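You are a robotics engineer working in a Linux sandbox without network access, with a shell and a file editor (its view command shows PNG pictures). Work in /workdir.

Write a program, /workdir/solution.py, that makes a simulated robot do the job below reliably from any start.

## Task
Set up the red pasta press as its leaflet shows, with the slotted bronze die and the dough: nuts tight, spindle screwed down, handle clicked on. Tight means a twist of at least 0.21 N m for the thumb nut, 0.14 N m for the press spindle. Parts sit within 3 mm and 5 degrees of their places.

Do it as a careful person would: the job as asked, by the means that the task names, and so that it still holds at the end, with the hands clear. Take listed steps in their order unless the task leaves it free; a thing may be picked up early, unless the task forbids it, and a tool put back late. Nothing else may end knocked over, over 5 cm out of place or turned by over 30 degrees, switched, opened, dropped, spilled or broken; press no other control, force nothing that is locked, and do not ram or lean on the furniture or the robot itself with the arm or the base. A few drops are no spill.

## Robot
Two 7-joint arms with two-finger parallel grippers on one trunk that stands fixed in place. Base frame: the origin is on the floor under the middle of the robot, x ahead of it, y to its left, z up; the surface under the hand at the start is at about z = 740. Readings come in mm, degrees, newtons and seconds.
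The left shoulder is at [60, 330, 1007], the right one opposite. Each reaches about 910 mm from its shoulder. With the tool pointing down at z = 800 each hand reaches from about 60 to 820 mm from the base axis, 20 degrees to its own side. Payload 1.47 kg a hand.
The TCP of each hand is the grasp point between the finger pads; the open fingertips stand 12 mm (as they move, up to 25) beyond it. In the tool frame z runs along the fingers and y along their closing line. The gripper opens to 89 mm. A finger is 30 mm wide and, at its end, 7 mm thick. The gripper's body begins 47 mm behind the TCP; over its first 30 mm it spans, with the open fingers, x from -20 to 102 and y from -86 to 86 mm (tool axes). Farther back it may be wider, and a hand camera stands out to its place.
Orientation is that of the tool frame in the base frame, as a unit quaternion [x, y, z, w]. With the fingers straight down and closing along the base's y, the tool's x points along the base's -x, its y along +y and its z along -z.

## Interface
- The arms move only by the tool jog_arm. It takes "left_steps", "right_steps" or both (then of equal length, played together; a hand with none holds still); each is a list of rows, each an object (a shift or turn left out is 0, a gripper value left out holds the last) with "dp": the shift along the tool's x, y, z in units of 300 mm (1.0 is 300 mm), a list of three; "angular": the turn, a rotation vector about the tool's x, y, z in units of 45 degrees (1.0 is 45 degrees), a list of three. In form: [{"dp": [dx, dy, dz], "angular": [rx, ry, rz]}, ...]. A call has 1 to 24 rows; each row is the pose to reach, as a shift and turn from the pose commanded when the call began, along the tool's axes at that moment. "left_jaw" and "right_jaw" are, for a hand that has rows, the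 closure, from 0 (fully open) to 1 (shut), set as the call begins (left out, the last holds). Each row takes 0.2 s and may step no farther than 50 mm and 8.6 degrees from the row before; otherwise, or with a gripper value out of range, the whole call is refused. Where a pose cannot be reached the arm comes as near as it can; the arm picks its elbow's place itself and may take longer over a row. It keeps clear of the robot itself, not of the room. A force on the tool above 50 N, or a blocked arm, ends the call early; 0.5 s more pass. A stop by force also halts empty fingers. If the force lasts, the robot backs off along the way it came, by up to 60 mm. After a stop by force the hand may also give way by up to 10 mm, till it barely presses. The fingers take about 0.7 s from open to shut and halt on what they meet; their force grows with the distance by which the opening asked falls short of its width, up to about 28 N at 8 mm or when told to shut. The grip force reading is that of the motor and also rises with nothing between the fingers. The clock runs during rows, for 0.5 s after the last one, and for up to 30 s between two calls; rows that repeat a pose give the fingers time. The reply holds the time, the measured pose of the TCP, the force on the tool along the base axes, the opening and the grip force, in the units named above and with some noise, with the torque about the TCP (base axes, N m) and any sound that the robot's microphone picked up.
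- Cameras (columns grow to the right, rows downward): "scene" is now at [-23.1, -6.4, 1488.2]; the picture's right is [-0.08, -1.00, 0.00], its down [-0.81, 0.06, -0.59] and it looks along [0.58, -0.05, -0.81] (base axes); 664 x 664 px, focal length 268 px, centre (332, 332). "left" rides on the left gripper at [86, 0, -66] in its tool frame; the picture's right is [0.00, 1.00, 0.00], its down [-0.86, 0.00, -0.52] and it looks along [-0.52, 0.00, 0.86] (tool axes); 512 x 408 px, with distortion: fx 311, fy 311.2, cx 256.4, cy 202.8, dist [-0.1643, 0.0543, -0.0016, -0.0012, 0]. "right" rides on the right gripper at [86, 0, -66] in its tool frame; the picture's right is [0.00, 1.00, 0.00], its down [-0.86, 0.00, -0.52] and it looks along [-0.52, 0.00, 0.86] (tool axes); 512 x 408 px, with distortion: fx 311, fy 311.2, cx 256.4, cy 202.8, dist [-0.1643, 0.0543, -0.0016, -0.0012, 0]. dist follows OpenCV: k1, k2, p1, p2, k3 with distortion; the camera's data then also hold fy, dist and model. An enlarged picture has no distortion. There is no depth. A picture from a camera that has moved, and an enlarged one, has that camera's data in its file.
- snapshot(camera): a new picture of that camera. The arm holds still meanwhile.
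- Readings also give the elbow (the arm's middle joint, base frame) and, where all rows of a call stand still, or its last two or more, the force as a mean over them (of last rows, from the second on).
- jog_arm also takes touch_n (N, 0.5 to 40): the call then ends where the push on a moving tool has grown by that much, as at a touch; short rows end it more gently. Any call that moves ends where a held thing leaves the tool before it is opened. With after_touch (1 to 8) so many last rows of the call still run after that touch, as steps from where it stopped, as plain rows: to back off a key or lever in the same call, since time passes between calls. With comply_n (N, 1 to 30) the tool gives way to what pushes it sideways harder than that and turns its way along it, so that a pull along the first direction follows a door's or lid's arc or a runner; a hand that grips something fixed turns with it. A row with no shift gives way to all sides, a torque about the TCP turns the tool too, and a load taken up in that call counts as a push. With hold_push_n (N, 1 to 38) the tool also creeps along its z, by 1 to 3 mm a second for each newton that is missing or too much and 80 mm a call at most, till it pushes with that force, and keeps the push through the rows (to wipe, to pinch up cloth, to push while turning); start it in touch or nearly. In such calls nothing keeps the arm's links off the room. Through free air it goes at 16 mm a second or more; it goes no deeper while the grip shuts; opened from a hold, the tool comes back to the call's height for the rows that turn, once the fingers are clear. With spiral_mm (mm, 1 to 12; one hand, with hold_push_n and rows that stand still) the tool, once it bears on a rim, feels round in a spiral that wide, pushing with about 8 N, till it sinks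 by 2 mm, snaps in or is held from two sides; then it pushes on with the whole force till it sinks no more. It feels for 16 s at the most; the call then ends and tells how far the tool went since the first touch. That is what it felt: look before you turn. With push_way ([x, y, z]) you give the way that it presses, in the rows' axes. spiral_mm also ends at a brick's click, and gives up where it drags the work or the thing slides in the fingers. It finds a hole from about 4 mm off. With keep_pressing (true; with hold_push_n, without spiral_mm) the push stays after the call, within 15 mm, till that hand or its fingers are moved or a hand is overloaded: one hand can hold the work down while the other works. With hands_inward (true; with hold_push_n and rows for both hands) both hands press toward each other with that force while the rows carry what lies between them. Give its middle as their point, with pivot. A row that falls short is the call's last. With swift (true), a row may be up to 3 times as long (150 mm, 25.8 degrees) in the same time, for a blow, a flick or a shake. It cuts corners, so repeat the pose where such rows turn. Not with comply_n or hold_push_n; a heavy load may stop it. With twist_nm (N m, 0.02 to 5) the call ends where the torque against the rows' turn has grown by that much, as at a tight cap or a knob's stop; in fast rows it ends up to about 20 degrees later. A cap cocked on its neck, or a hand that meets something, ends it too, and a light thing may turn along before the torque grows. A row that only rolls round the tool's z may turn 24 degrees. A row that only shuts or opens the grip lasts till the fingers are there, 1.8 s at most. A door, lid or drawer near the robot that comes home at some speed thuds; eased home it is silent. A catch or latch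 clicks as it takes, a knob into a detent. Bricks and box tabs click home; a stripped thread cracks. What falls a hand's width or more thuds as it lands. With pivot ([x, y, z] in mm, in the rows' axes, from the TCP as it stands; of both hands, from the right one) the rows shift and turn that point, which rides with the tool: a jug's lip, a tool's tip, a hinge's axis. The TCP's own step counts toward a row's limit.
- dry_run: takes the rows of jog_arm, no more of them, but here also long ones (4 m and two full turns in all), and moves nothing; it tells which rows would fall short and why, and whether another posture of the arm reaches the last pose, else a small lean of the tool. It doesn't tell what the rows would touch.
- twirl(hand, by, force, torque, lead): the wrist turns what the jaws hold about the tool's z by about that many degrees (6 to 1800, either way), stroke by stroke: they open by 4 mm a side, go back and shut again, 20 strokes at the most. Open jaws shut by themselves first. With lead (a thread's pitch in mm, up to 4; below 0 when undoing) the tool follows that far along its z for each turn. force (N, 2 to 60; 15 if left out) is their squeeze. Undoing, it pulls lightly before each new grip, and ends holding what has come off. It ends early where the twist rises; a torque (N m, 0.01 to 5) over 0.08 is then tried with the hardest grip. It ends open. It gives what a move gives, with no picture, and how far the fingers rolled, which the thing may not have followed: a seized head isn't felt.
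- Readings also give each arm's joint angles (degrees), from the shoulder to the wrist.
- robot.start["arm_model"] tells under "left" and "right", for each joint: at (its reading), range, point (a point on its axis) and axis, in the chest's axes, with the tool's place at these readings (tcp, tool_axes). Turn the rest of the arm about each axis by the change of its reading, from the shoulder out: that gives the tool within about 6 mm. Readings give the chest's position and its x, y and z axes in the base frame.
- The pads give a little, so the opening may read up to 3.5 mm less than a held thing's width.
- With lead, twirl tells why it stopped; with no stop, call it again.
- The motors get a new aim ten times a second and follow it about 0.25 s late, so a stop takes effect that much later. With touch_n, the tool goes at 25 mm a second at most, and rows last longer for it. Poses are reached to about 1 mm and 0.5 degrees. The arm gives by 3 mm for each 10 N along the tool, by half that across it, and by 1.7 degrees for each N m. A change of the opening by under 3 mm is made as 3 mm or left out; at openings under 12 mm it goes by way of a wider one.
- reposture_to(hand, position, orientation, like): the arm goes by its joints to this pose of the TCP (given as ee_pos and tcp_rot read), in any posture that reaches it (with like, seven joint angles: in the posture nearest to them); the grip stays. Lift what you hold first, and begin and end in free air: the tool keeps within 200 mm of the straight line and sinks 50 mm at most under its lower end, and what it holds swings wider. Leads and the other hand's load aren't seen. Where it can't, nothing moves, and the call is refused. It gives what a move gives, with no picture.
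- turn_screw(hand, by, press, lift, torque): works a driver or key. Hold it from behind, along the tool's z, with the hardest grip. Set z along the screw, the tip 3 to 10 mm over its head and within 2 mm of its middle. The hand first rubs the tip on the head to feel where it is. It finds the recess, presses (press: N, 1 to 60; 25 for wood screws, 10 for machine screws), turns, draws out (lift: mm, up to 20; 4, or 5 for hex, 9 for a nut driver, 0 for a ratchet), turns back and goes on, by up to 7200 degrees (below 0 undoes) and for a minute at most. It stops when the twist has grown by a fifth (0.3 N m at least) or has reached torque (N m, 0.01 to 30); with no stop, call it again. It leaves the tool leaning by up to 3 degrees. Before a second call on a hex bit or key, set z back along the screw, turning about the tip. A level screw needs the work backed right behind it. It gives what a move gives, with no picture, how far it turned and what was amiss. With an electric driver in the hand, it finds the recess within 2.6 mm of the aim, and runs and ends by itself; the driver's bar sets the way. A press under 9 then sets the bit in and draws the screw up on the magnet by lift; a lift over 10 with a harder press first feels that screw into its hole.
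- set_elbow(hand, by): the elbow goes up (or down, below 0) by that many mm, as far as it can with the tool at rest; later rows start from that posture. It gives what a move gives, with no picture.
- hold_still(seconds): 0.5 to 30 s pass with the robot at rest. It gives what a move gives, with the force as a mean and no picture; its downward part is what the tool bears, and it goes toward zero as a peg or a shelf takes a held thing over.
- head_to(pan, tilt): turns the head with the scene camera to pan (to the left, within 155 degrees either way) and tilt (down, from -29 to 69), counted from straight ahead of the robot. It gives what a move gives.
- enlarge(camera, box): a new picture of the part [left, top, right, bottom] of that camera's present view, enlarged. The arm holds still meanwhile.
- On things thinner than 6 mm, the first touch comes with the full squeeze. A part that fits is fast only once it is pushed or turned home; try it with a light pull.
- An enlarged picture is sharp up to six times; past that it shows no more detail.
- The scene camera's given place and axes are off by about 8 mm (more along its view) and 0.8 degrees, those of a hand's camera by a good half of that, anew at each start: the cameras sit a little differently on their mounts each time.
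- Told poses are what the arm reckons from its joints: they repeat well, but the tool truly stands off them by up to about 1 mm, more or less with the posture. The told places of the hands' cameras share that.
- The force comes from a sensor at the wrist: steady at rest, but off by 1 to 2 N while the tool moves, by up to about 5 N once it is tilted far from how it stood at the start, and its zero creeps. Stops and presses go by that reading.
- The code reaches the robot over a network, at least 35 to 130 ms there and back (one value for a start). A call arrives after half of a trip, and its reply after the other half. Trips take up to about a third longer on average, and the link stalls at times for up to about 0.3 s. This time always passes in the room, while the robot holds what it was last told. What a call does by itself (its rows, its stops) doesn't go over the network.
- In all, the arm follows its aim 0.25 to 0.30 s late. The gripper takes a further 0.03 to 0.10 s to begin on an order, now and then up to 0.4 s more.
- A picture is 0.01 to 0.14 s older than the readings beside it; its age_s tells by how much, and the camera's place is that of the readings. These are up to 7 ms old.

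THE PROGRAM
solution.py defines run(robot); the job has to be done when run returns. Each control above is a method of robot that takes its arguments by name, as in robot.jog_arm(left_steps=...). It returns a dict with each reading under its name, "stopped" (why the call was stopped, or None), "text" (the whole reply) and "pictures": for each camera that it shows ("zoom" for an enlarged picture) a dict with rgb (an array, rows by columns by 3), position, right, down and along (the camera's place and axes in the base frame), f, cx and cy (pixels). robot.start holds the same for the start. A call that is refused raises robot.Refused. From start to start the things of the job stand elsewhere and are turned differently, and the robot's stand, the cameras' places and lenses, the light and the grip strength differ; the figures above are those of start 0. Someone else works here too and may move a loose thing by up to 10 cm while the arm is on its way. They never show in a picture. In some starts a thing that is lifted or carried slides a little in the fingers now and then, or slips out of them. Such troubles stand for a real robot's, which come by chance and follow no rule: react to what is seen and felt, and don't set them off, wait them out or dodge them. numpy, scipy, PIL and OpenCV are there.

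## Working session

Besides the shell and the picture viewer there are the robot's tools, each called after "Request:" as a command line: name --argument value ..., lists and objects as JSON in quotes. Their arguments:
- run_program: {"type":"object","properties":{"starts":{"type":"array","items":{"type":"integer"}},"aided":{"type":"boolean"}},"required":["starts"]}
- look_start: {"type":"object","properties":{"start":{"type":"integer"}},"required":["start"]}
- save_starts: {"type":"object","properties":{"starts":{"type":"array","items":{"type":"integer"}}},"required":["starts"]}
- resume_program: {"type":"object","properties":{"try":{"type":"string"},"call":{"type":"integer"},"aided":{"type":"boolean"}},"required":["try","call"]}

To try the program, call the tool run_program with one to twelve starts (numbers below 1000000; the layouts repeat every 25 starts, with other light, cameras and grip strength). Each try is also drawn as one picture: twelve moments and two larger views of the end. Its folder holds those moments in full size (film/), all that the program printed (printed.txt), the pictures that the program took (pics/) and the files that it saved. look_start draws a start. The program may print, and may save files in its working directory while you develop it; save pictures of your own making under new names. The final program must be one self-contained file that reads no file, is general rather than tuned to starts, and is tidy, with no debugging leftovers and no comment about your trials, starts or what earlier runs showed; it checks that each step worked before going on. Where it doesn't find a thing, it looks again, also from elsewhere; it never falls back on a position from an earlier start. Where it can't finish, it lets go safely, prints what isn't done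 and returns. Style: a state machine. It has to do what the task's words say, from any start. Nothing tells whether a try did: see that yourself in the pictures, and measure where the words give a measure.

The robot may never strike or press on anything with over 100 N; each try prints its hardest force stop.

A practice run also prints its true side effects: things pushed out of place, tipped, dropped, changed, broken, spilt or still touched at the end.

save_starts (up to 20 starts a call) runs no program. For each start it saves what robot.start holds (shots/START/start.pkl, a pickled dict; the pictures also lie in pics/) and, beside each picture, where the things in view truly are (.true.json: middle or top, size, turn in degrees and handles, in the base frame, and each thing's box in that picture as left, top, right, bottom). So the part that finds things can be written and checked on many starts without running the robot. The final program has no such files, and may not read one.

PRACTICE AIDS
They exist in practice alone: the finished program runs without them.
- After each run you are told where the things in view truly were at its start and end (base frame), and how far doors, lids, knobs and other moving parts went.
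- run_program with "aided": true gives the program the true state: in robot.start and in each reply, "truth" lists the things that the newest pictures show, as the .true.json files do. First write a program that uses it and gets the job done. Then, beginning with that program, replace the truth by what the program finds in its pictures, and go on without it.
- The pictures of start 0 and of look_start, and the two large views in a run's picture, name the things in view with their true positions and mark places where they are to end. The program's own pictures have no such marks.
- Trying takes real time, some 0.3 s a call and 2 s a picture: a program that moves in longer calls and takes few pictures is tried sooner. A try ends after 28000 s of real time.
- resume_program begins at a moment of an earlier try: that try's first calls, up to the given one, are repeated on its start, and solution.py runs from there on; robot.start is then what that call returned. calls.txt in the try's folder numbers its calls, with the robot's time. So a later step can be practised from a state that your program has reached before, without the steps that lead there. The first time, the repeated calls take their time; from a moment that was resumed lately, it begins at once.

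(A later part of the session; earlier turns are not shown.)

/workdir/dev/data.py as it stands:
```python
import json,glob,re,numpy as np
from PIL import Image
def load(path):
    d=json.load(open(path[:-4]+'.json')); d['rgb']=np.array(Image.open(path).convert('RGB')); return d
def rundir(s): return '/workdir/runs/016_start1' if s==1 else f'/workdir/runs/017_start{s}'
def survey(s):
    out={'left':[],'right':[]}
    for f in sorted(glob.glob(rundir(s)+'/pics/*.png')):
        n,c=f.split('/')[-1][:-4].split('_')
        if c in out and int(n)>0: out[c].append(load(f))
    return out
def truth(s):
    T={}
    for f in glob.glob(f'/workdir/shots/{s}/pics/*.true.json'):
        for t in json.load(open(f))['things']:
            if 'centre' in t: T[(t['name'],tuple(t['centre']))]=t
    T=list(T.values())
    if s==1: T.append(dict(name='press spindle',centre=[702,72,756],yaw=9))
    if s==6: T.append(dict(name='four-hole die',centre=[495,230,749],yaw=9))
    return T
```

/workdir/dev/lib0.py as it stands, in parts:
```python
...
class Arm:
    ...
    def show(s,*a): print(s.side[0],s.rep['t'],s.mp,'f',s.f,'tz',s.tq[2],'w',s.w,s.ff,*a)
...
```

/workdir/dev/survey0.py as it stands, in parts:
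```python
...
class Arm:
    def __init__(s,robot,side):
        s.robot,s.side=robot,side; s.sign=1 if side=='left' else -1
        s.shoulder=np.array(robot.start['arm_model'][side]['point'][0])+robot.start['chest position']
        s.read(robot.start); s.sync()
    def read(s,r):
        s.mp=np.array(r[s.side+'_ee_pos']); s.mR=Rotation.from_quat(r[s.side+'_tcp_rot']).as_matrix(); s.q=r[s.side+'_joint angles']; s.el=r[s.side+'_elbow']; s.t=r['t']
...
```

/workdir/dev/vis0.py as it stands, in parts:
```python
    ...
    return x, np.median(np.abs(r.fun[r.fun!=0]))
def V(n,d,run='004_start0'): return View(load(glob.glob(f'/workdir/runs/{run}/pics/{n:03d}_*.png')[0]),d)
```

View /tmp/m.png

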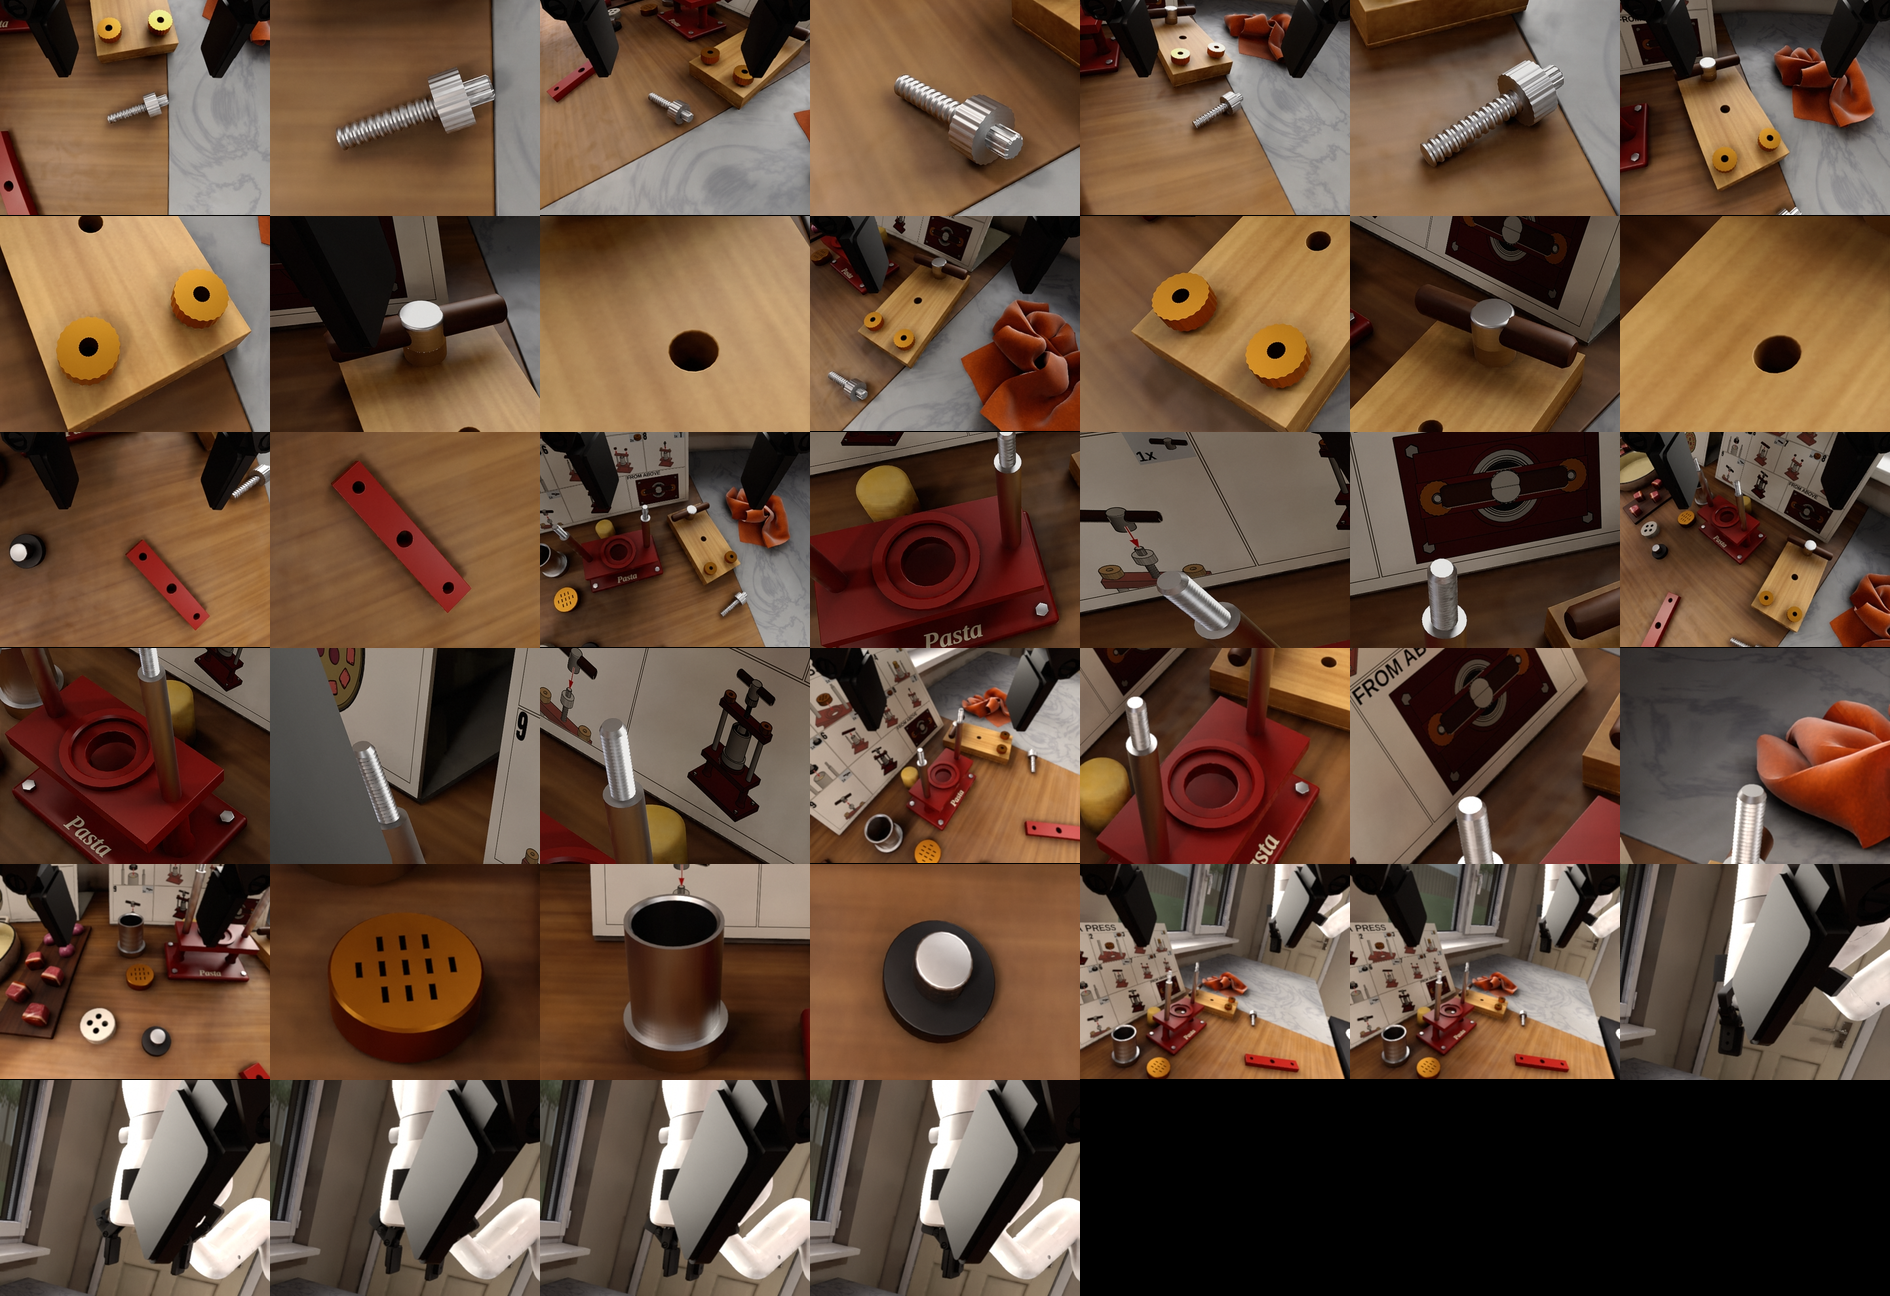

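```bash
cd /workdir/dev/src; cat > 00_head.py <<'E'
"""Sets up the pasta press: die, barrel, dough, piston, bridge, two nuts, spindle, handle.

The hand cameras survey the table, and shape models of the parts are fitted to the
pictures. Grips and paths are planned against these models. A state machine takes one
part after the other through find, fetch, seat, fasten and check.
Lengths are in mm, angles in degrees, poses are 4 x 4 matrices in the base frame.
"""
import itertools

import cv2
import numpy as np
from scipy.ndimage import maximum_filter
from scipy.optimize import least_squares
from scipy.spatial.transform import Rotation

TABLE = 740.0
UP = np.array([0.0, 0.0, 1.0])


class Trouble(Exception):
    """A step did not work as planned."""


# ---------------------------------------------------------------- geometry

def pose(shift=(0, 0, 0), turn=(0, 0, 0)):
    """The pose with this position and this rotation vector."""
    T = np.eye(4)
    T[:3, :3] = cv2.Rodrigues(np.radians(np.asarray(turn, float)))[0]
    T[:3, 3] = shift
    return T


def spun(yaw):
    return pose(turn=(0, 0, yaw))


def raised(height):
    return pose((0, 0, height))


def about(point, turn):
    """The rotation about a point."""
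    return pose(point, turn) @ pose(-np.asarray(point, float))


def inv(T):
    return np.linalg.inv(T)


def moved(T, points):
    return np.asarray(points, float) @ T[:3, :3].T + T[:3, 3]


def turn_of(T):
    return Rotation.from_matrix(T[:3, :3]).as_rotvec(degrees=True)


def norm(v):
    return np.linalg.norm(v, axis=-1)


def unit(v):
    return v / np.maximum(norm(v), 1e-9)[..., None]


def swing(a, b):
    """The smallest rotation vector that takes direction a to direction b."""
    axis = np.cross(a, b)
    return unit(axis) * np.degrees(np.arctan2(norm(axis), np.dot(a, b)))


def heading(v):
    return np.degrees(np.arctan2(v[1], v[0]))


def spread(low, high, step):
    """The middles of equal pieces, none longer than step, between low and high."""
    n = max(1, int(np.ceil((high - low) / step)))
    return low + (np.arange(n) + 0.5) * (high - low) / n


def circle(radius, step):
    """Points and tangents of a circle round the z axis."""
    a = spread(0, 2 * np.pi, min(step / radius, 0.5))
    c, s, zero = np.cos(a), np.sin(a), 0 * a
    return radius * np.c_[c, s, zero], np.c_[-s, c, zero]


class Solid:
    """A box, or a cylinder round its own z with an optional bore."""

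    def __init__(self, place, half, colour=None, is_round=False, bore=0.0):
        self.place, self.half, self.colour = place, np.array(half, float), colour
        self.is_round, self.bore = is_round, bore

    def at(self, T):
        return Solid(T @ self.place, self.half, self.colour, self.is_round, self.bore)

    def edges(self, step):
        """Points and tangents along its rims or corners."""
        lines = []
        if self.is_round:
            for radius, end in itertools.product({self.half[0], self.bore} - {0.0}, (-1, 1)):
                points, tangents = circle(radius, step)
                lines.append((points + UP * end * self.half[2], tangents))
        else:
            for k, a, b in itertools.product(range(3), (-1, 1), (-1, 1)):
                along = spread(-self.half[k], self.half[k], step)
                axis = np.eye(3)[k]
                corner = np.roll([0, a, b], k) * self.half
                lines.append((corner + np.outer(along, axis), np.tile(axis, (len(along), 1))))
        points, tangents = map(np.vstack, zip(*lines))
        return moved(self.place, points), tangents @ self.place[:3, :3].T

    def flanks(self, eye, step):
        """Points and tangents along the two outlines of a cylinder's wall, seen from eye."""
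        eye = moved(inv(self.place), eye)
        radius, distance = self.half[0], norm(eye[:2])
        if not self.is_round or distance < 1.5 * radius:
            return np.zeros((0, 3)), np.zeros((0, 3))
        angles = np.arctan2(eye[1], eye[0]) + np.arccos(radius / distance) * np.array([-1, 1])
        points = [(radius * np.cos(a), radius * np.sin(a), z)
                  for a in angles for z in spread(-self.half[2], self.half[2], step)]
        return moved(self.place, points), np.tile(self.place[:3, 2], (len(points), 1))

    def skin(self, step):
        """Points spread over its faces."""
        h = self.half
        if self.is_round:
            ring = circle(h[0], step)[0]
            faces = [ring + UP * z for z in spread(-h[2], h[2], step)]
            faces += [circle(r, step)[0] + UP * z
                      for r in spread(self.bore, h[0], step) for z in (-h[2], h[2])]
        else:
            faces = [list(itertools.product(*[(-h[i], h[i]) if i == k else spread(-h[i], h[i], step)
                                              for i in range(3)])) for k in range(3)]
        return moved(self.place, np.vstack(faces))


def box(x, y, z, colour=None):
    """The box over these three spans."""
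    spans = np.array([x, y, z], float)
    return Solid(pose(spans.mean(1)), np.ptp(spans, axis=1) / 2, colour)


def rod(radius, z, colour=None, bore=0.0, at=(0, 0)):
    """The upright cylinder over the span z."""
    return Solid(pose((*at, np.mean(z))), (radius, radius, np.ptp(z) / 2), colour, True, bore)


class Solids:
    """Several solids, for distance and sight tests."""

    def __init__(self, solids):
        self.axes = np.array([s.place[:3, :3] for s in solids])
        self.centre = np.array([s.place[:3, 3] for s in solids])[:, None]
        self.half = np.array([s.half for s in solids])[:, None]
        self.is_round = np.array([s.is_round for s in solids])[:, None]
        self.bore = np.array([s.bore for s in solids])[:, None]
        self.extent = self.half @ np.abs(self.axes).transpose(0, 2, 1)

    def near(self, points, margin):
        """Which of the solids come within margin of the box round the points."""
        return np.all((self.centre + self.extent > points.min(0) - margin)
                      & (self.centre - self.extent < points.max(0) + margin), axis=(1, 2))

    def clearance(self, points, enough=30.0):
        """The least distance from the points to a solid, counted up to enough."""
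        k = self.near(points, enough)
        local = (points - self.centre[k]) @ self.axes[k]
        over = np.abs(local) - self.half[k]
        radial = np.hypot(local[..., 0], local[..., 1]) - self.half[k][..., 0]
        for i in (0, 1):
            over[..., i] = np.where(self.is_round[k], radial if i == 0 else -1e3, over[..., i])
        distance = norm(np.maximum(over, 0)) + np.minimum(over.max(-1), 0)
        return distance.min(initial=enough)

    def hide(self, points, eye, depth=1.0):
        """Which points have more than depth of solid between them and the eye."""
        k = self.near(np.vstack([points, eye]), 0)
        start = (points - self.centre[k]) @ self.axes[k]
        way = unit(eye - points) @ self.axes[k] + 1e-9
        ends = np.stack([(-self.half[k] - start) / way, (self.half[k] - start) / way])
        enter, leave = ends.min(0), ends.max(0)

        def chord(radius):
            a = np.sum(way[..., :2] ** 2, -1)
            b = np.sum(way[..., :2] * start[..., :2], -1)
            root = np.sqrt(np.maximum(b * b - a * (np.sum(start[..., :2] ** 2, -1) - radius ** 2), 0))
            return (-b - root) / a, (-b + root) / a

        wall, bore = chord(self.half[k][..., 0] - 0.15), chord(self.bore[k] + 0.15)
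        first = np.where(self.is_round[k], np.maximum(wall[0], enter[..., 2]), enter.max(-1))
        last = np.where(self.is_round[k], np.minimum(wall[1], leave[..., 2]), leave.min(-1))
        first, last = np.maximum(first, 0), np.minimum(last, norm(eye - points))
        hollow = np.maximum(np.minimum(last, bore[1]) - np.maximum(first, bore[0]), 0)
        return np.any(last - first - hollow > depth, axis=0)


E
cat > 10_shapes.py <<'E'
# ---------------------------------------------------------------- the things and the hand

class Shape:
    """A rigid thing, standing on z = 0 as it does in the press. holes: (x, y, z, radius)."""

    def __init__(self, solids, holes=(), folds=0, rests=(0,), step=3.0):
        self.solids, self.folds, self.rests = solids, folds, rests
        lines = [s.edges(step) for s in solids]
        lines += [(circle(h[3], step / 2)[0] + h[:3], circle(h[3], step / 2)[1]) for h in holes]
        self.points, self.tangents = map(np.vstack, zip(*lines))
        skins = [s.skin(2 * step) for s in solids]
        self.skin = np.vstack(skins)
        self.colours = np.concatenate([[s.colour] * len(p) for s, p in zip(solids, skins)])
        self.hull = np.vstack([s.edges(8.0)[0] for s in solids] + [s.skin(12.0) for s in solids])
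        self.height = self.points[:, 2].max()
        self.middle = UP * self.height / 2
        self.step = step

    def at(self, T):
        return [s.at(T) for s in self.solids]


POST = 55.0
PRESS = Shape(
    [box((-80, 80), (-50, 50), (0, 14), 'red'), box((-70, 70), (-35, 35), (64, 74), 'red'),
     rod(33, (74, 82), 'red', 26)]
    + [rod(r, z, c, at=(x, 0)) for x in (-POST, POST)
       for r, z, c in ((10, (14, 64), 'red'), (7, (74, 175), None), (4, (175, 201), 'steel'))]
    + [rod(6, (14, 18), 'steel', at=(x, y)) for x in (-68, 68) for y in (-38, 38)],
    holes=[(0, 0, 74, 17)], folds=2, step=4.0)
BLOCK = Shape([box((-50, 50), (-95, 95), (0, 26), 'pine')], [(0, 0, 26, 7)], folds=2, step=5.0)
SPARE_DIE = Shape([rod(25, (0, 18), 'white')])
DIE = Shape([rod(25, (0, 18), 'bronze')])
BARREL = Shape([rod(29, (0, 15), None, 25), rod(25, (15, 75), None, 21)])
DOUGH = Shape([rod(19.5, (0, 50), 'yellow')])
PISTON = Shape([rod(20.5, (0, 10), 'black'), rod(10, (10, 28), 'steel')], step=2.0)
BRIDGE = Shape([box((-70, 70), (-14, 14), (0, 14), 'red')],
               [(-POST, 0, 14, 4.7), (POST, 0, 14, 4.7), (0, 0, 14, 6.5)], folds=2)
NUT = Shape([rod(14, (0, 15), 'bronze', 4.15)], step=2.0)
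SPINDLE = Shape([rod(6, (0, 48), 'steel'), rod(14, (48, 62), 'steel'), rod(6, (62, 76), 'steel')], step=2.0)
HANDLE = Shape([rod(13, (0, 30), 'steel'), rod(8.5, (-52, 52), 'brown').at(pose((0, 0, 20), (0, 90, 0)))],
               folds=2, step=2.5)


def fingertip(width):
    """How far the fingertips stand beyond the TCP at this opening."""
    return np.sqrt(55.0 ** 2 - (width / 2 - 9) ** 2) - 30.0


def hand_solids(width):
    """The gripper with its camera and wrist, in the tool frame."""
    tip, y = fingertip(width), width / 2
    finger = [box((-15, 15), (y, y + 8), (tip - 20, tip)), box((-15, 15), (y, y + 14), (tip - 48, tip - 20)),
              box((-14, 14), (y, y + 41), (tip - 80, tip - 48))]
    return (finger + [s.at(spun(180)) for s in finger]
            + [box((-24, 24), (-55, 55), (-100, -47)), box((-38, 38), (-52, 52), (-150, -100)),
               box((-55, -24), (-17, 17), (-120, -80)), box((38, 104), (-14, 14), (-130, -85)),
               box((72, 104), (-14, 14), (-85, -66)), rod(48, (-290, -150))])


E
cat > 20_vision.py <<'E'
# ---------------------------------------------------------------- pictures

def sample(image, uv):
    """The image's values at these pixels."""
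    flat = uv.reshape(len(uv), -1, 2).astype(np.float32)
    values = cv2.remap(image, flat, None, cv2.INTER_LINEAR, borderMode=cv2.BORDER_REPLICATE)
    return values.reshape(*uv.shape[:-1], -1)


class Camera:
    """What is learned about a hand camera: the error of its mount and its colour cast."""

    def __init__(self):
        self.error = np.zeros(6)
        self.cast = np.zeros(3, np.float32)


class View:
    """A picture of a hand camera, with the fingers that stand in front of it."""

    def __init__(self, picture, camera, fingers):
        self.rgb, self.camera, self.fingers = picture['rgb'], camera, fingers
        axes = np.array([picture['right'], picture['down'], picture['along']]).T
        self.told = pose(picture['position'], Rotation.from_matrix(axes).as_rotvec(degrees=True))
        self.focal = np.array([picture['f'], picture.get('fy', picture['f'])])
        self.centre = np.array([picture['cx'], picture['cy']]) - 0.5
        self.lens = np.array(picture.get('dist', np.zeros(5)), float)
        self.size = np.array(self.rgb.shape[1::-1])
        self.blurred = {}

    @property
    def place(self):
        return self.told @ pose(self.camera.error[:3], self.camera.error[3:])

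    @property
    def eye(self):
        return self.place[:3, 3]

    def tones(self, blur=0.7):
        """The logarithm of the colours, so that steps don't depend on the light."""
        blur = round(blur * 2 + 0.01) / 2
        if blur not in self.blurred:
            self.blurred[blur] = np.log(cv2.GaussianBlur(self.rgb.astype(np.float32), (0, 0), blur) + 10)
        return self.blurred[blur]

    def project(self, points):
        local = moved(inv(self.place), points)
        x, y = np.moveaxis(np.clip(local[..., :2] / np.maximum(local[..., 2:], 1), -3, 3), -1, 0)
        k1, k2, p1, p2, k3 = self.lens
        r = x * x + y * y
        gain = 1 + r * (k1 + r * (k2 + r * k3))
        bent = np.stack([x * gain + 2 * p1 * x * y + p2 * (r + 2 * x * x),
                         y * gain + 2 * p2 * x * y + p1 * (r + 2 * y * y)], -1)
        return bent * self.focal + self.centre

    def rays(self, uv):
        """The directions of these pixels in the camera's frame."""
        matrix = np.vstack([np.c_[np.diag(self.focal), self.centre], UP])
        flat = cv2.undistortPointsIter(np.reshape(uv, (-1, 1, 2)), matrix, self.lens, None, None, (3, 20, 1e-8))
        return np.c_[flat[:, 0], np.ones(len(flat))]

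    def shows(self, points, solids=()):
        """Which points lie in the picture, hidden neither by the fingers nor by these solids."""
        uv = self.project(points)
        seen = np.all((uv > 3) & (uv < self.size - 4), axis=1)
        if seen.any():
            seen[seen] = ~Solids(self.fingers + list(solids)).hide(points[seen], self.eye)
        return seen


class Trace:
    """The edges of a shape that one view shows, and the steps of colour across each of them."""

    def __init__(self, view, shape, T, reach, others):
        eye = view.eye
        flanks = [s.flanks(moved(inv(T), eye), shape.step) for s in shape.solids]
        points = moved(T, np.vstack([shape.points] + [f[0] for f in flanks]))
        tangents = np.vstack([shape.tangents] + [f[1] for f in flanks]) @ T[:3, :3].T
        seen = view.shows(points, shape.at(T) + others)
        seen &= norm(np.cross(tangents, unit(points - eye))) > 0.25
        self.view, self.points = view, points[seen]
        if len(self.points) < 5:
            self.points = self.points[:0]
            return
        self.uv = view.project(self.points)
        motion = np.stack([view.project(self.points + axis * 0.1) - self.uv for axis in np.eye(3)], -1) * 10
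        along = unit(np.einsum('nij,nj->ni', motion, tangents[seen]))
        across = along[:, ::-1] * (-1, 1)
        self.scale = view.focal[0] / norm(self.points.mean(0) - eye)
        self.slope = np.einsum('ni,nij->nj', across, motion)
        blur = np.clip(reach * self.scale / 10, 0.7, 2.5)
        self.pitch = blur * 0.7
        half = int(max(reach * self.scale, 2.0) / self.pitch) + 2
        self.offsets = np.arange(-half, half + 1) * self.pitch
        line = self.uv[:, None] + self.offsets[:, None] * across[:, None]
        side = along[:, None] * max(1.0, 0.4 * shape.step * self.scale)
        tones = sum(sample(view.tones(blur), line + k * side) for k in (-1, 0, 1)) / 3
        step = norm(np.gradient(tones, axis=1)) / 0.7
        self.steps = step / (step + 0.08)

    def nearest_edges(self):
        """For each point, the offset in pixels of the likeliest edge and a weight for it."""
        s = self.steps
        peaks = (s[:, 1:-1] >= s[:, :-2]) & (s[:, 1:-1] > s[:, 2:])
        merit = peaks * s[:, 1:-1] * np.exp(-(self.offsets[1:-1] / self.offsets[-1]) ** 2)
        rows, k = np.arange(len(s)), merit.argmax(1) + 1
        before, peak, after = s[rows, k - 1], s[rows, k], s[rows, k + 1]
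        fraction = 0.5 * (before - after) / np.minimum(before - 2 * peak + after, -1e-6)
        found = peaks[rows, k - 1]
        return found * (self.offsets[k] + fraction * self.pitch), found * peak ** 2

    def support(self, shifts):
        """The summed edge strength, above the usual, that each shift of the shape would meet."""
        k = np.rint(shifts @ self.slope.T / self.pitch).astype(int) + len(self.offsets) // 2
        contrast = self.steps - self.steps.mean(1, keepdims=True)
        return contrast[np.arange(len(contrast)), np.clip(k, 0, len(self.offsets) - 1)].sum(-1)


def traces(views, shape, T, reach, others):
    every = (Trace(view, shape, T, reach, others) for view in views)
    return [trace for trace in every if len(trace.points)]


def levers(trace, frame):
    """How the trace's edges move for a shift and a turn along the axes of frame."""
    axes, arms = frame[:3, :3], trace.points - frame[:3, 3]
    return np.c_[trace.slope @ axes, np.cross(arms, trace.slope) @ axes * np.pi / 180]


def robust_step(slopes, offsets, weights, widths, doubt, so_far):
    """The change of the unknowns that best explains the offsets, within their doubt."""
    doubt = np.maximum(doubt, 1e-4)
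    step = np.zeros(len(doubt))
    for _ in range(4):
        w = weights / (1 + ((offsets - slopes @ step) / widths) ** 2) / widths ** 2 * 0.3
        step = np.linalg.solve(slopes.T @ (slopes * w[:, None]) + np.diag(doubt ** -2.0),
                               slopes.T @ (w * offsets) - so_far / doubt ** 2)
    return step


def fit(views, shape, T, doubt, others=(), axes=np.eye(4), reach=4.0):
    """Moves a shape onto its edges in the views. doubt: three shifts and three turns, along axes."""
    others, doubt = list(others), np.array(doubt, float)
    frame = axes.copy()
    found = traces(views, shape, T, reach, others)
    grid = [np.linspace(-reach, reach, 21) if d >= 1.5 else [0.0] for d in doubt[:3]]
    shifts = np.array(list(itertools.product(*grid))) @ frame[:3, :3].T
    if found:
        T = pose(shifts[np.argmax(sum(trace.support(shifts) for trace in found))]) @ T
    total = np.zeros(6)
    for reach in (min(reach, 3.0), 2.0, 1.2, 1.0):
        found = traces(views, shape, T, reach, others)
        if not found:
            break
        frame[:3, 3] = moved(T, shape.middle)
        offsets, weights = np.hstack([trace.nearest_edges() for trace in found])
        widths = np.concatenate([np.full(len(t.points), t.offsets[-1] / 4) for t in found])
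        step = robust_step(np.vstack([levers(t, frame) for t in found]), offsets, weights, widths, doubt, total)
        total += step
        T = frame @ pose(step[:3], step[3:]) @ inv(frame) @ T
    return T


def edge_score(views, shape, T, others=()):
    """How much stronger the edges are on the shape's outlines than beside them."""
    found = traces(views, shape, T, 6.0, list(others))
    count = sum(len(trace.points) for trace in found)
    return sum(trace.support(np.zeros(3)) for trace in found) / (count + 20)


E
cd ..; cat > dv.py <<'E'
import glob,sys,time,pickle
sys.path.insert(0,'/workdir/dev')
for f in sorted(glob.glob('/workdir/dev/src/*.py')): exec(compile(open(f).read(),f,'exec'))
import data
from PIL import Image
np.set_printoptions(precision=2, suppress=True, linewidth=200)
MOUNT=np.eye(4); MOUNT[:3,:3]=np.array([[0,1,0],[-.8561,0,-.5168],[-.5168,0,.8561]]).T; MOUNT[:3,3]=(86,0,-66)
def mk(pic,cam,w=88.9,base=None):
    v=View(pic,cam,[]); b=v if base is None else base
    v.tool=b.told@inv(MOUNT); v.fingers=[s.at(v.tool) for s in hand_solids(w)[:6]]; return v
def cam(e):
    c=Camera(); c.error=np.array(e,float); return c
def overlay(v,items,S=2,gain=1.3,others=(),crop=None,rot=False):
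    im=cv2.resize(np.clip(255*(v.rgb/255.*gain)**.7,0,255).astype(np.uint8),None,fx=S,fy=S,interpolation=cv2.INTER_CUBIC)
    for sh,T in items:
        t=Trace(v,sh,T,2,list(others))
        if len(t.points):
            for u in (t.uv+.5)*S-.5: cv2.circle(im,(int(round(u[0]*8)),int(round(u[1]*8))),7,(0,255,0),-1,cv2.LINE_AA,3)
    if crop is not None:
        u=(v.project(crop[0])*S).astype(int); h=crop[1]; im=np.pad(im,((h,h),(h,h),(0,0))); u=np.clip(u,0,np.array(im.shape[1::-1])-2*h); im=im[u[1]:u[1]+2*h,u[0]:u[0]+2*h]
    return im[::-1,::-1] if rot else im
def sheet(ims,cols,out='/tmp/m.png'):
    h=max(i.shape[0] for i in ims); w=max(i.shape[1] for i in ims)
    W=np.zeros((h*((len(ims)+cols-1)//cols),w*cols,3),np.uint8)
    for k,i in enumerate(ims): W[(k//cols)*h:(k//cols)*h+i.shape[0],(k%cols)*w:(k%cols)*w+i.shape[1]]=i
    Image.fromarray(W).save(out)
def P(run,n): return data.load(glob.glob(f'/workdir/runs/{run}/pics/{n:03d}_*.png')[0])
E
cat > t3.py <<'E'
from dv import *
R=cam([3.91,1.66,4.72,.24,.24,-.11]); L=cam([1.53,5.09,-.62,.21,-.41,.04])
r='004_start0'
vs=[mk(P(r,n),c,base=mk(P(r,b),c)) for n,b,c in ((38,37,R),(45,44,R),(53,52,L),(39,37,R),(40,37,R),(46,44,R),(47,44,R),(54,52,L),(55,52,L))]
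t0=time.time()
T=fit(vs,PRESS,pose((640,40,740),(0,0,90)),(3,3,1,0,0,1)); print(T[:3,3],turn_of(T),time.time()-t0,edge_score(vs,PRESS,T))
sheet([overlay(v,[(PRESS,T)],S=1.5,rot=True) for v in vs[:3]]+[overlay(mk(P(r,59),L),[(PRESS,T)],S=5,crop=(np.array([640,40,800.]),300),rot=True)],2)
E
python3 t3.py
```

```text
[638.45  40.09 738.69] [ 0.    0.   90.31] 0.3068709373474121 0.19449499
```

View /tmp/m.png

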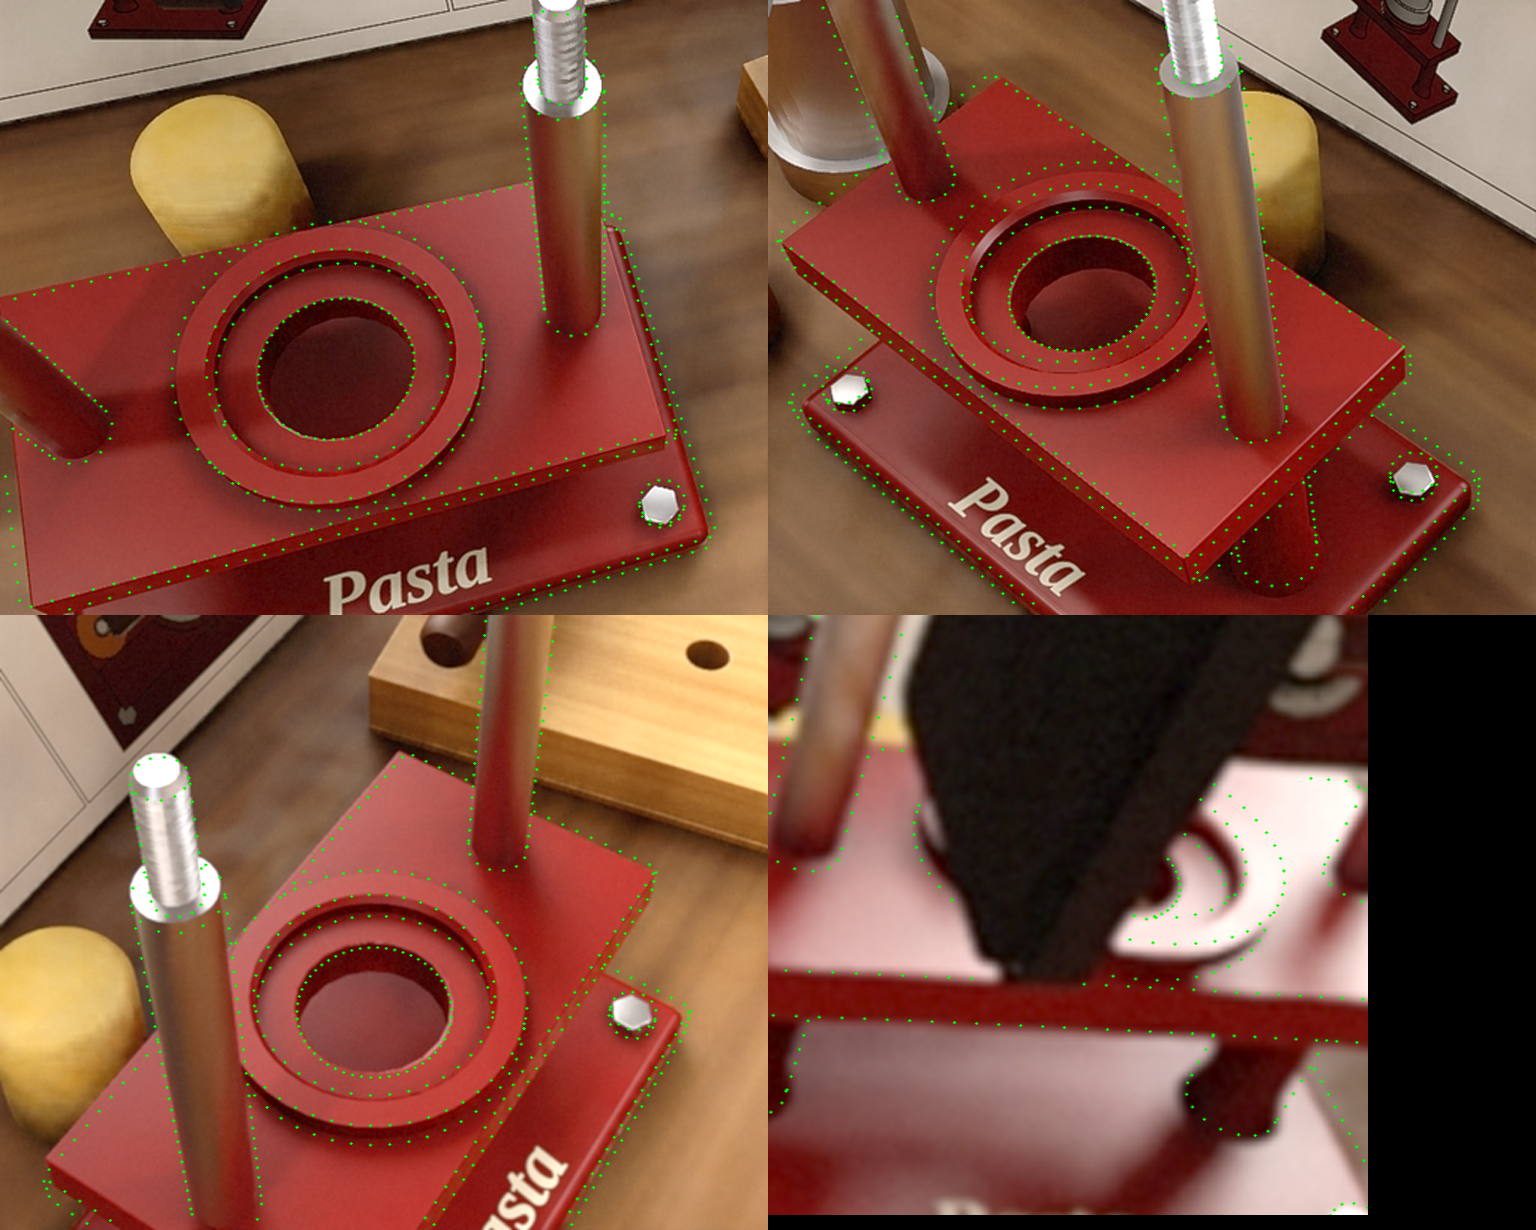

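```bash
cd /workdir/dev; cat >> src/20_vision.py <<'E'
def matched_rays(views):
    """For pairs of views, the rays to the features that both show."""
    sift = cv2.SIFT_create(contrastThreshold=0.015, enable_precise_upscale=True)
    features = []
    for view in views:
        keys, marks = sift.detectAndCompute(cv2.cvtColor(view.rgb, cv2.COLOR_RGB2GRAY), None)
        rays = view.rays(np.array([key.pt for key in keys]))
        free = view.shows(moved(view.place, 300 * rays))
        features.append((view, rays[free], marks[free]))
    pairs = []
    for (one, rays_a, marks_a), (two, rays_b, marks_b) in itertools.combinations(features, 2):
        hits = [(best.queryIdx, best.trainIdx) for best, second in cv2.BFMatcher().knnMatch(marks_a, marks_b, k=2)
                if best.distance < 0.75 * second.distance]
        if len(hits) >= 5:
            a, b = np.transpose(hits)
            pairs.append((one, two, rays_a[a], rays_b[b]))
    return pairs


def crossings(pairs):
    """By how many pixels the matched rays miss each other, and where they come nearest."""
    misses, points = [], []
    for one, two, a, b in pairs:
        a, b, base = a @ one.place[:3, :3].T, b @ two.place[:3, :3].T, two.eye - one.eye
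        normal = np.cross(a, b)
        misses.append(one.focal[0] * (normal @ base) / np.hypot(norm(np.cross(base, a)), norm(np.cross(base, b))))
        depth = np.sum(np.cross(base, b) * normal, 1) / (norm(normal) ** 2 + 1e-9)
        points.append(one.eye + a * depth[:, None])
    return np.concatenate(misses), np.vstack(points)


MOUNT_DOUBT = np.array([4.0, 4.0, 6.0, 0.4, 0.4, 0.4])


def calibrate_by_features(cameras, views):
    """Finds the cameras' mount errors from the features in the views, and gives their places."""
    pairs = matched_rays(views)

    def misses(errors):
        for camera, error in zip(cameras, errors.reshape(-1, 6)):
            camera.error = error
        return np.r_[crossings(pairs)[0], 0.3 * errors / np.tile(MOUNT_DOUBT, len(cameras))]

    errors = np.zeros(6 * len(cameras))
    for width in (4.0, 1.0, 0.5):
        errors = least_squares(misses, errors, loss='cauchy', f_scale=width).x
    misses(errors)
    gaps, points = crossings(pairs)
    return points[np.abs(gaps) < 0.5]


def calibrate_by_shapes(cameras, views, things):
    """Refines the mount errors together with the poses of things, a list of [shape, pose]."""
    first = 6 * len(cameras)
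    doubt = np.r_[np.tile(MOUNT_DOUBT, len(cameras)), np.tile((5, 5, 0, 0, 0, 3), len(things))]
    for reach in (3.0, 2.0, 2.0):
        rows, edges = [], []
        for k, (shape, T) in enumerate(things):
            others = [s for j, (other, place) in enumerate(things) if j != k for s in other.at(place)]
            for trace in traces(views, shape, T, reach, others):
                row = np.zeros((len(trace.points), len(doubt)))
                c = 6 * cameras.index(trace.view.camera)
                row[:, c:c + 6] = -levers(trace, trace.view.place)
                row[:, first + 6 * k:][:, :6] = levers(trace, pose(T[:3, 3]))
                rows.append(row)
                edges.append((*trace.nearest_edges(), np.full(len(row), trace.offsets[-1] / 4)))
        so_far = np.r_[np.concatenate([camera.error for camera in cameras]), np.zeros(6 * len(things))]
        step = robust_step(np.vstack(rows), *np.hstack(edges), doubt, so_far).reshape(-1, 6)
        for camera, change in zip(cameras, step):
            camera.error = camera.error + change
        for thing, change in zip(things, step[len(cameras):]):
            thing[1] = pose(change[:3]) @ about(thing[1][:3, 3], change[3:]) @ thing[1]


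E
cat > t4.py <<'E'
from dv import *
import os
R=cam([3.91,1.66,4.72,.24,.24,-.11]); L=cam([1.53,5.09,-.62,.21,-.41,.04])
r='004_start0'
vs=[mk(P(r,n),c,base=mk(P(r,b),c)) for n,b,c in ((38,37,R),(45,44,R),(53,52,L),(39,37,R),(40,37,R),(46,44,R),(47,44,R),(54,52,L),(55,52,L))]
S=data.survey(0); sv=[mk(p,c) for k,c in (('left',L),('right',R)) for p in S[k]]
def model(q):
    return Shape([box((-q['bx'],q['bx']),(-q['by'],q['by']),(0,q['bz'])), box((-q['px'],q['px']),(-q['py'],q['py']),(q['pz0'],q['pz'])), rod(q['ro'],(q['pz'],q['rz']),None,q['ri'])]
    +[rod(r,z,None,at=(x,0)) for x in (-q['post'],q['post']) for r,z in ((q['leg'],(q['bz'],q['pz0'])),(q['pr'],(q['pz'],q['sh'])),(q['tr'],(q['sh'],q['tip'])))]
    +[rod(q['br'],(q['bz'],q['boz']),None,at=(x,y)) for x in (-q['box'],q['box']) for y in (-q['boy'],q['boy'])],holes=[(0,0,q['pz'],q['hole'])],step=3.0)
q=dict(bx=78,by=48,bz=12,px=68,py=35,pz0=64,pz=74,ro=33,rz=80,ri=26,post=55,leg=10,pr=7,sh=175,tr=4,tip=200,br=5.5,boz=16,box=68,boy=38,hole=17)
T=pose((640,40,740),(0,0,90))
def sc(q,T):
    M=model(q); s=0;n=0
    for t in traces(vs+sv,M,T,2,[]):
        o,w=t.nearest_edges(); s+=np.sum(w*np.exp(-(o/max(.7,.35*t.scale))**2))*(3 if t.view in vs else 1); n+=len(o)*(3 if t.view in vs else 1)
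    return s/n
for it in range(3):
    th=[[model(q),T],[DIE,pose((590,172,740))],[PISTON,pose((477,146,740))],[BRIDGE,pose((377,-6,740),(0,0,24))],[SPARE_DIE,pose((495,230,740))],[NUT,pose((566,-137,766))],[NUT,pose((577,-196,766))]]
    calibrate_by_shapes([L,R],vs+sv,th); T=th[0][1]; print(L.error,R.error,[t[1][:2,3] for t in th],turn_of(T),sc(q,T))
    for k in q:
        c=[q[k]+d for d in ((-2,-1,0,1,2) if it==0 else (-1,-.5,0,.5,1))]; q[k]=c[int(np.argmax([sc({**q,k:x},T) for x in c]))]
    print(q)
E
time python3 t4.py
```

```text
[ 1.2   5.77 -2.78  0.3  -0.27 -0.01] [ 3.4   2.1   1.8   0.15  0.2  -0.14] [array([638.96,  40.14]), array([588.72, 171.72]), array([475.62, 146.68]), array([375.46,  -5.89]), array([493.76, 230.45]), array([ 564.64, -137.15]), array([ 575.37, -196.19])] [ 0.    0.   90.13] 0.28108498405876553
{'bx': 79, 'by': 48, 'bz': 10, 'px': 68, 'py': 36, 'pz0': 62, 'pz': 74, 'ro': 33, 'rz': 79, 'ri': 27, 'post': 55, 'leg': 11, 'pr': 6, 'sh': 176, 'tr': 4, 'tip': 200, 'br': 5.5, 'boz': 16, 'box': 68, 'boy': 38, 'hole': 17}
[ 1.2   5.93 -3.11  0.33 -0.26 -0.03] [ 3.27  2.31  1.92  0.17  0.23 -0.15] [array([639.04,  40.1 ]), array([588.72, 171.75]), array([475.59, 146.63]), array([375.47,  -6.02]), array([493.68, 230.41]), array([ 564.63, -137.12]), array([ 575.36, -196.15])] [ 0.    0.   90.08] 0.36771899245726036
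{'bx': 79.5, 'by': 48.5, 'bz': 11, 'px': 68, 'py': 36, 'pz0': 62, 'pz': 74, 'ro': 33, 'rz': 79, 'ri': 27, 'post': 55, 'leg': 11.5, 'pr': 6.5, 'sh': 175.5, 'tr': 4, 'tip': 200, 'br': 5.0, 'boz': 15.5, 'box': 68, 'boy': 38, 'hole': 17}
[ 1.08  5.82 -3.03  0.31 -0.25 -0.03] [ 3.44  2.24  1.98  0.16  0.2  -0.15] [array([639.12,  40.09]), array([588.7 , 171.71]), array([475.61, 146.62]), array([375.49,  -6.04]), array([493.69, 230.39]), array([ 564.62, -137.11]), array([ 575.36, -196.15])] [ 0.   -0.   90.07] 0.38912824863100837
{'bx': 79.0, 'by': 48.5, 'bz': 11.5, 'px': 68, 'py': 36, 'pz0': 62, 'pz': 74, 'ro': 33, 'rz': 79, 'ri': 27, 'post': 55, 'leg': 11.5, 'pr': 6.5, 'sh': 175.5, 'tr': 4, 'tip': 200, 'br': 5.0, 'boz': 15.5, 'box': 68, 'boy': 38, 'hole': 17}
real	1m8.103s
user	1m8.395s
sys	0m0.155s
```

```bash
cd /workdir/dev; python3 - <<'E'
s=open('src/10_shapes.py').read()
a=s.index("PRESS = Shape("); b=s.index("BLOCK = ")
s=s[:a]+'''PRESS = Shape(
    [box((-79, 79), (-48.5, 48.5), (0, 11.5), 'red'), box((-68, 68), (-36, 36), (62, 74), 'red'),
     rod(33, (74, 79), 'red', 27)]
    + [rod(r, z, c, at=(x, 0)) for x in (-POST, POST)
       for r, z, c in ((11, (11.5, 62), 'red'), (6.5, (74, 175.3), None), (4, (175.3, 200.3), 'steel'))]
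    + [rod(5, (11.5, 15.5), 'steel', at=(x, y)) for x in (-68, 68) for y in (-38, 38)],
    holes=[(0, 0, 74, 17)], folds=2, step=4.0)
'''+s[b:]
open('src/10_shapes.py','w').write(s)
E
cat > t5.py <<'E'
from dv import *
PP={2:(640,90),3:(640,90),4:(690,-10),5:(640,-60),7:(640,-60)}
SH={'slotted':DIE,'barrel':BARREL,'dough':DOUGH,'piston':PISTON,'bridge':BRIDGE,'nut':NUT,'handle':HANDLE,'four-hole':SPARE_DIE}
out={}
for s in range(13):
    t0=time.time(); S=data.survey(s); C={k:Camera() for k in S}; vs=[mk(p,C[k]) for k in S for p in S[k]]
    pts=calibrate_by_features(list(C.values()),vs); e0=[c.error.copy() for c in C.values()]; t1=time.time()
    th=[[PRESS,pose((*PP.get(s,(640,40)),740),(0,0,90))]]
    for t in data.truth(s):
        for k,sh in SH.items():
            if k in t['name']: th.append([sh,pose((*t['centre'][:2],766 if k in('nut','handle') else 740),(0,0,t['yaw']))])
    h=[t for t in th if t[0] is HANDLE][0][1]; th.append([BLOCK,h@pose((0,-70,-26))])
    tr=[t[1][:2,3].copy() for t in th]
    calibrate_by_shapes(list(C.values()),vs,th)
    d=np.array([t[1][:2,3]-x for t,x in zip(th,tr)])
    print(s,len(pts),*[c.error-e for c,e in zip(C.values(),e0)],'off',np.median(d,0),'max',np.abs(d-np.median(d,0)).max().round(1),'%.1f %.1f'%(t1-t0,time.time()-t1))
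    out[s]=({k:c.error for k,c in C.items()},[([k for k,v in globals().items() if v is t[0] and k.isupper()][0],t[1]) for t in th],pts)
pickle.dump(out,open('/workdir/dev/cal.pkl','wb'))
E
python3 t5.py
```

```text
0 2572 [-1.86  1.68 -2.28  0.15  0.23  0.04] [ 3.17 -2.2  -1.04 -0.34 -0.4  -0.02] off [-1.37 -0.07] max 0.9 9.2 1.3
1 3395 [ 0.5  -0.39 -2.32 -0.13 -0.08 -0.08] [-0.2   2.51 -1.04  0.29  0.03  0.13] off [-1.32  1.13] max 1.0 12.5 1.3
2 1925 [-0.72  0.65 -1.28  0.05  0.07  0.02] [-0.68  2.25  0.04  0.3   0.1   0.07] off [0.41 1.54] max 0.7 9.0 1.2
3 2456 [-0.13  0.61 -0.43  0.07  0.02  0.03] [ 1.33 -0.57  0.26 -0.08 -0.16  0.02] off [0.32 1.01] max 0.4 7.4 1.2
4 2066 [-0.85  1.06  0.87  0.14  0.11  0.  ] [ 0.24  0.19  0.35  0.03 -0.02 -0.07] off [0.87 0.42] max 1.1 10.2 1.2
5 1934 [-0.49  0.76  1.06  0.14  0.04  0.05] [-1.37 -0.43  0.46 -0.01  0.16 -0.03] off [0.62 1.19] max 1.2 11.1 1.1
6 2743 [ 0.32  0.89 -0.39  0.11 -0.04 -0.03] [-0.99 -0.64 -0.05 -0.08  0.14  0.02] off [ 0.13 -0.57] max 0.7 9.0 1.1
7 2835 [ 1.25  0.32 -1.46  0.01 -0.16  0.01] [ 0.52  0.   -0.57 -0.05 -0.06  0.  ] off [-0.32  1.13] max 0.7 7.1 1.2
8 2592 [ 0.12 -0.63 -2.12 -0.16  0.02 -0.06] [-0.32 -0.75 -2.12 -0.16  0.02  0.12] off [-1.43  0.16] max 1.1 8.3 1.2
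9 2533 [-0.31  4.93 -0.2   0.69  0.05  0.03] [ 0.8  -0.06 -0.02 -0.02 -0.09 -0.01] off [0.37 0.37] max 1.0 7.0 1.2
10 3436 [ 0.06  1.03 -0.78  0.11 -0.02 -0.01] [ 0.03 -0.13 -0.25 -0.01  0.01 -0.02] off [-0.   -0.63] max 1.0 10.3 1.2
11 2653 [-0.24  2.49 -0.82  0.27  0.04 -0.01] [-0.64 -0.58 -1.17 -0.1   0.07 -0.01] off [ 0.54 -0.61] max 1.1 10.2 1.2
12 2710 [ 0.7   1.05  0.91  0.18 -0.1   0.08] [ 0.92  0.91  1.73  0.17 -0.08 -0.06] off [ 0.83 -0.52] max 1.3 8.9 1.1
```

```bash
cd /workdir/dev; cat >> dv.py <<'E'
def scene(s):
    e,th,pts=pickle.load(open('/workdir/dev/cal.pkl','rb'))[s]; S=data.survey(s); C={k:cam(e[k]) for k in S}
    return C,[mk(p,C[k]) for k in S for p in S[k]],[[globals()[n],T] for n,T in th],pts
E
cat > t6.py <<'E'
from dv import *
import collections
D=collections.defaultdict(list)
rng=np.random.default_rng(0)
for s in range(13):
    C,vs,th,pts=scene(s); allS=[x for sh,T in th for x in sh.at(T)]
    G=np.c_[rng.uniform(330,760,1500),rng.uniform(-150,250,1500)+th[0][1][1,3]-40,np.full(1500,740.)]
    M=np.c_[rng.uniform(350,560,300),rng.uniform(-380,-280,300)+th[0][1][1,3]-40,np.full(300,740.)]
    for c in C.values():
        x=np.vstack([sample(v.tones(),v.project(G[v.shows(G,allS)])[:,None])[:,0] for v in vs if v.camera is c]); c.cast=np.median(x,0)
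        if s<13: print(s,np.exp(c.cast)-10,end=' ')
    print()
    for v in vs:
        for name,Q in (('wood',G[:200]),('marble',M)):
            ok=v.shows(Q,allS)
            if ok.any(): D[name].append(sample(v.tones(),v.project(Q[ok])[:,None])[:,0]-v.camera.cast)
        for sh,T in th:
            Q=moved(T,sh.skin); ok=v.shows(Q,allS)
            if ok.any():
                x=sample(v.tones(),v.project(Q[ok])[:,None])[:,0]-v.camera.cast
                for c in set(sh.colours[ok]): D[str(c)+('B' if sh is BARREL else '')].append(x[sh.colours[ok]==c])
ims=[]
for k in D:
    x=np.vstack(D[k]); f=np.c_[x[:,0]-x[:,1],x[:,2]-x[:,1],x[:,0]]
    print(k,len(x),np.percentile(f,[10,50,90],axis=0).T.round(2).tolist())
E
python3 t6.py
```

```text
0 [134.42  87.54  52.76] 0 [118.07  81.59  54.03] 
1 [111.37  75.99  49.94] 1 [126.1   82.07  52.89] 
2 [168.05 119.68  79.3 ] 2 [152.82 110.58  75.56] 
3 [138.21  92.51  53.46] 3 [147.52  99.72  57.58] 
4 [95.05 62.87 34.27] 4 [120.24  77.62  48.7 ] 
5 [115.39  78.75  56.57] 5 [131.85 100.44  75.56] 
6 [105.69  70.93  38.05] 6 [117.3   79.79  48.46] 
7 [103.78  63.65  35.39] 7 [128.62  91.46  61.27] 
8 [114.3   79.9   50.56] 8 [116.33  83.83  55.35] 
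9 [118.8   80.26  44.64] 9 [157.86 110.98  70.2 ] 
10 [125.78  88.91  55.43] 10 [127.26  89.73  55.31] 
11 [108.19  69.87  36.76] 11 [120.72  82.25  49.01] 
12 [130.21  80.29  42.44] 12 [144.67  97.27  58.09] 
wood 19047 [[-0.08, -0.0, 0.11], [-0.11, 0.0, 0.12], [-0.55, 0.0, 0.27]]
None 25338 [[-0.08, 0.34, 0.98], [-0.08, 0.23, 0.42], [-0.68, -0.38, -0.06]]
steel 39327 [[-0.36, -0.29, 0.06], [0.18, 0.39, 0.48], [-0.77, 0.07, 0.54]]
red 85322 [[0.28, 0.86, 1.29], [0.09, 0.27, 0.42], [-0.78, -0.22, 0.2]]
bronze 46002 [[-0.04, 0.11, 0.4], [-0.98, -0.63, -0.17], [-0.52, 0.08, 0.47]]
NoneB 28368 [[-0.32, -0.16, 0.14], [-0.02, 0.29, 0.43], [-0.96, -0.29, 0.31]]
yellow 20840 [[-0.25, -0.12, 0.07], [-0.44, -0.19, -0.0], [-0.54, 0.21, 0.61]]
black 16639 [[-0.3, -0.13, 0.08], [0.0, 0.26, 0.44], [-1.58, -0.9, -0.3]]
brown 17571 [[-0.14, 0.09, 0.31], [-0.23, 0.06, 0.32], [-1.11, -0.54, 0.01]]
white 16631 [[-0.34, -0.28, -0.13], [0.17, 0.32, 0.4], [-0.43, 0.4, 0.69]]
pine 32468 [[-0.13, -0.04, 0.17], [-0.35, -0.12, 0.05], [-0.54, 0.2, 0.54]]
marble 25152 [[-0.39, -0.34, -0.29], [0.35, 0.42, 0.5], [-0.02, 0.31, 0.5]]
```

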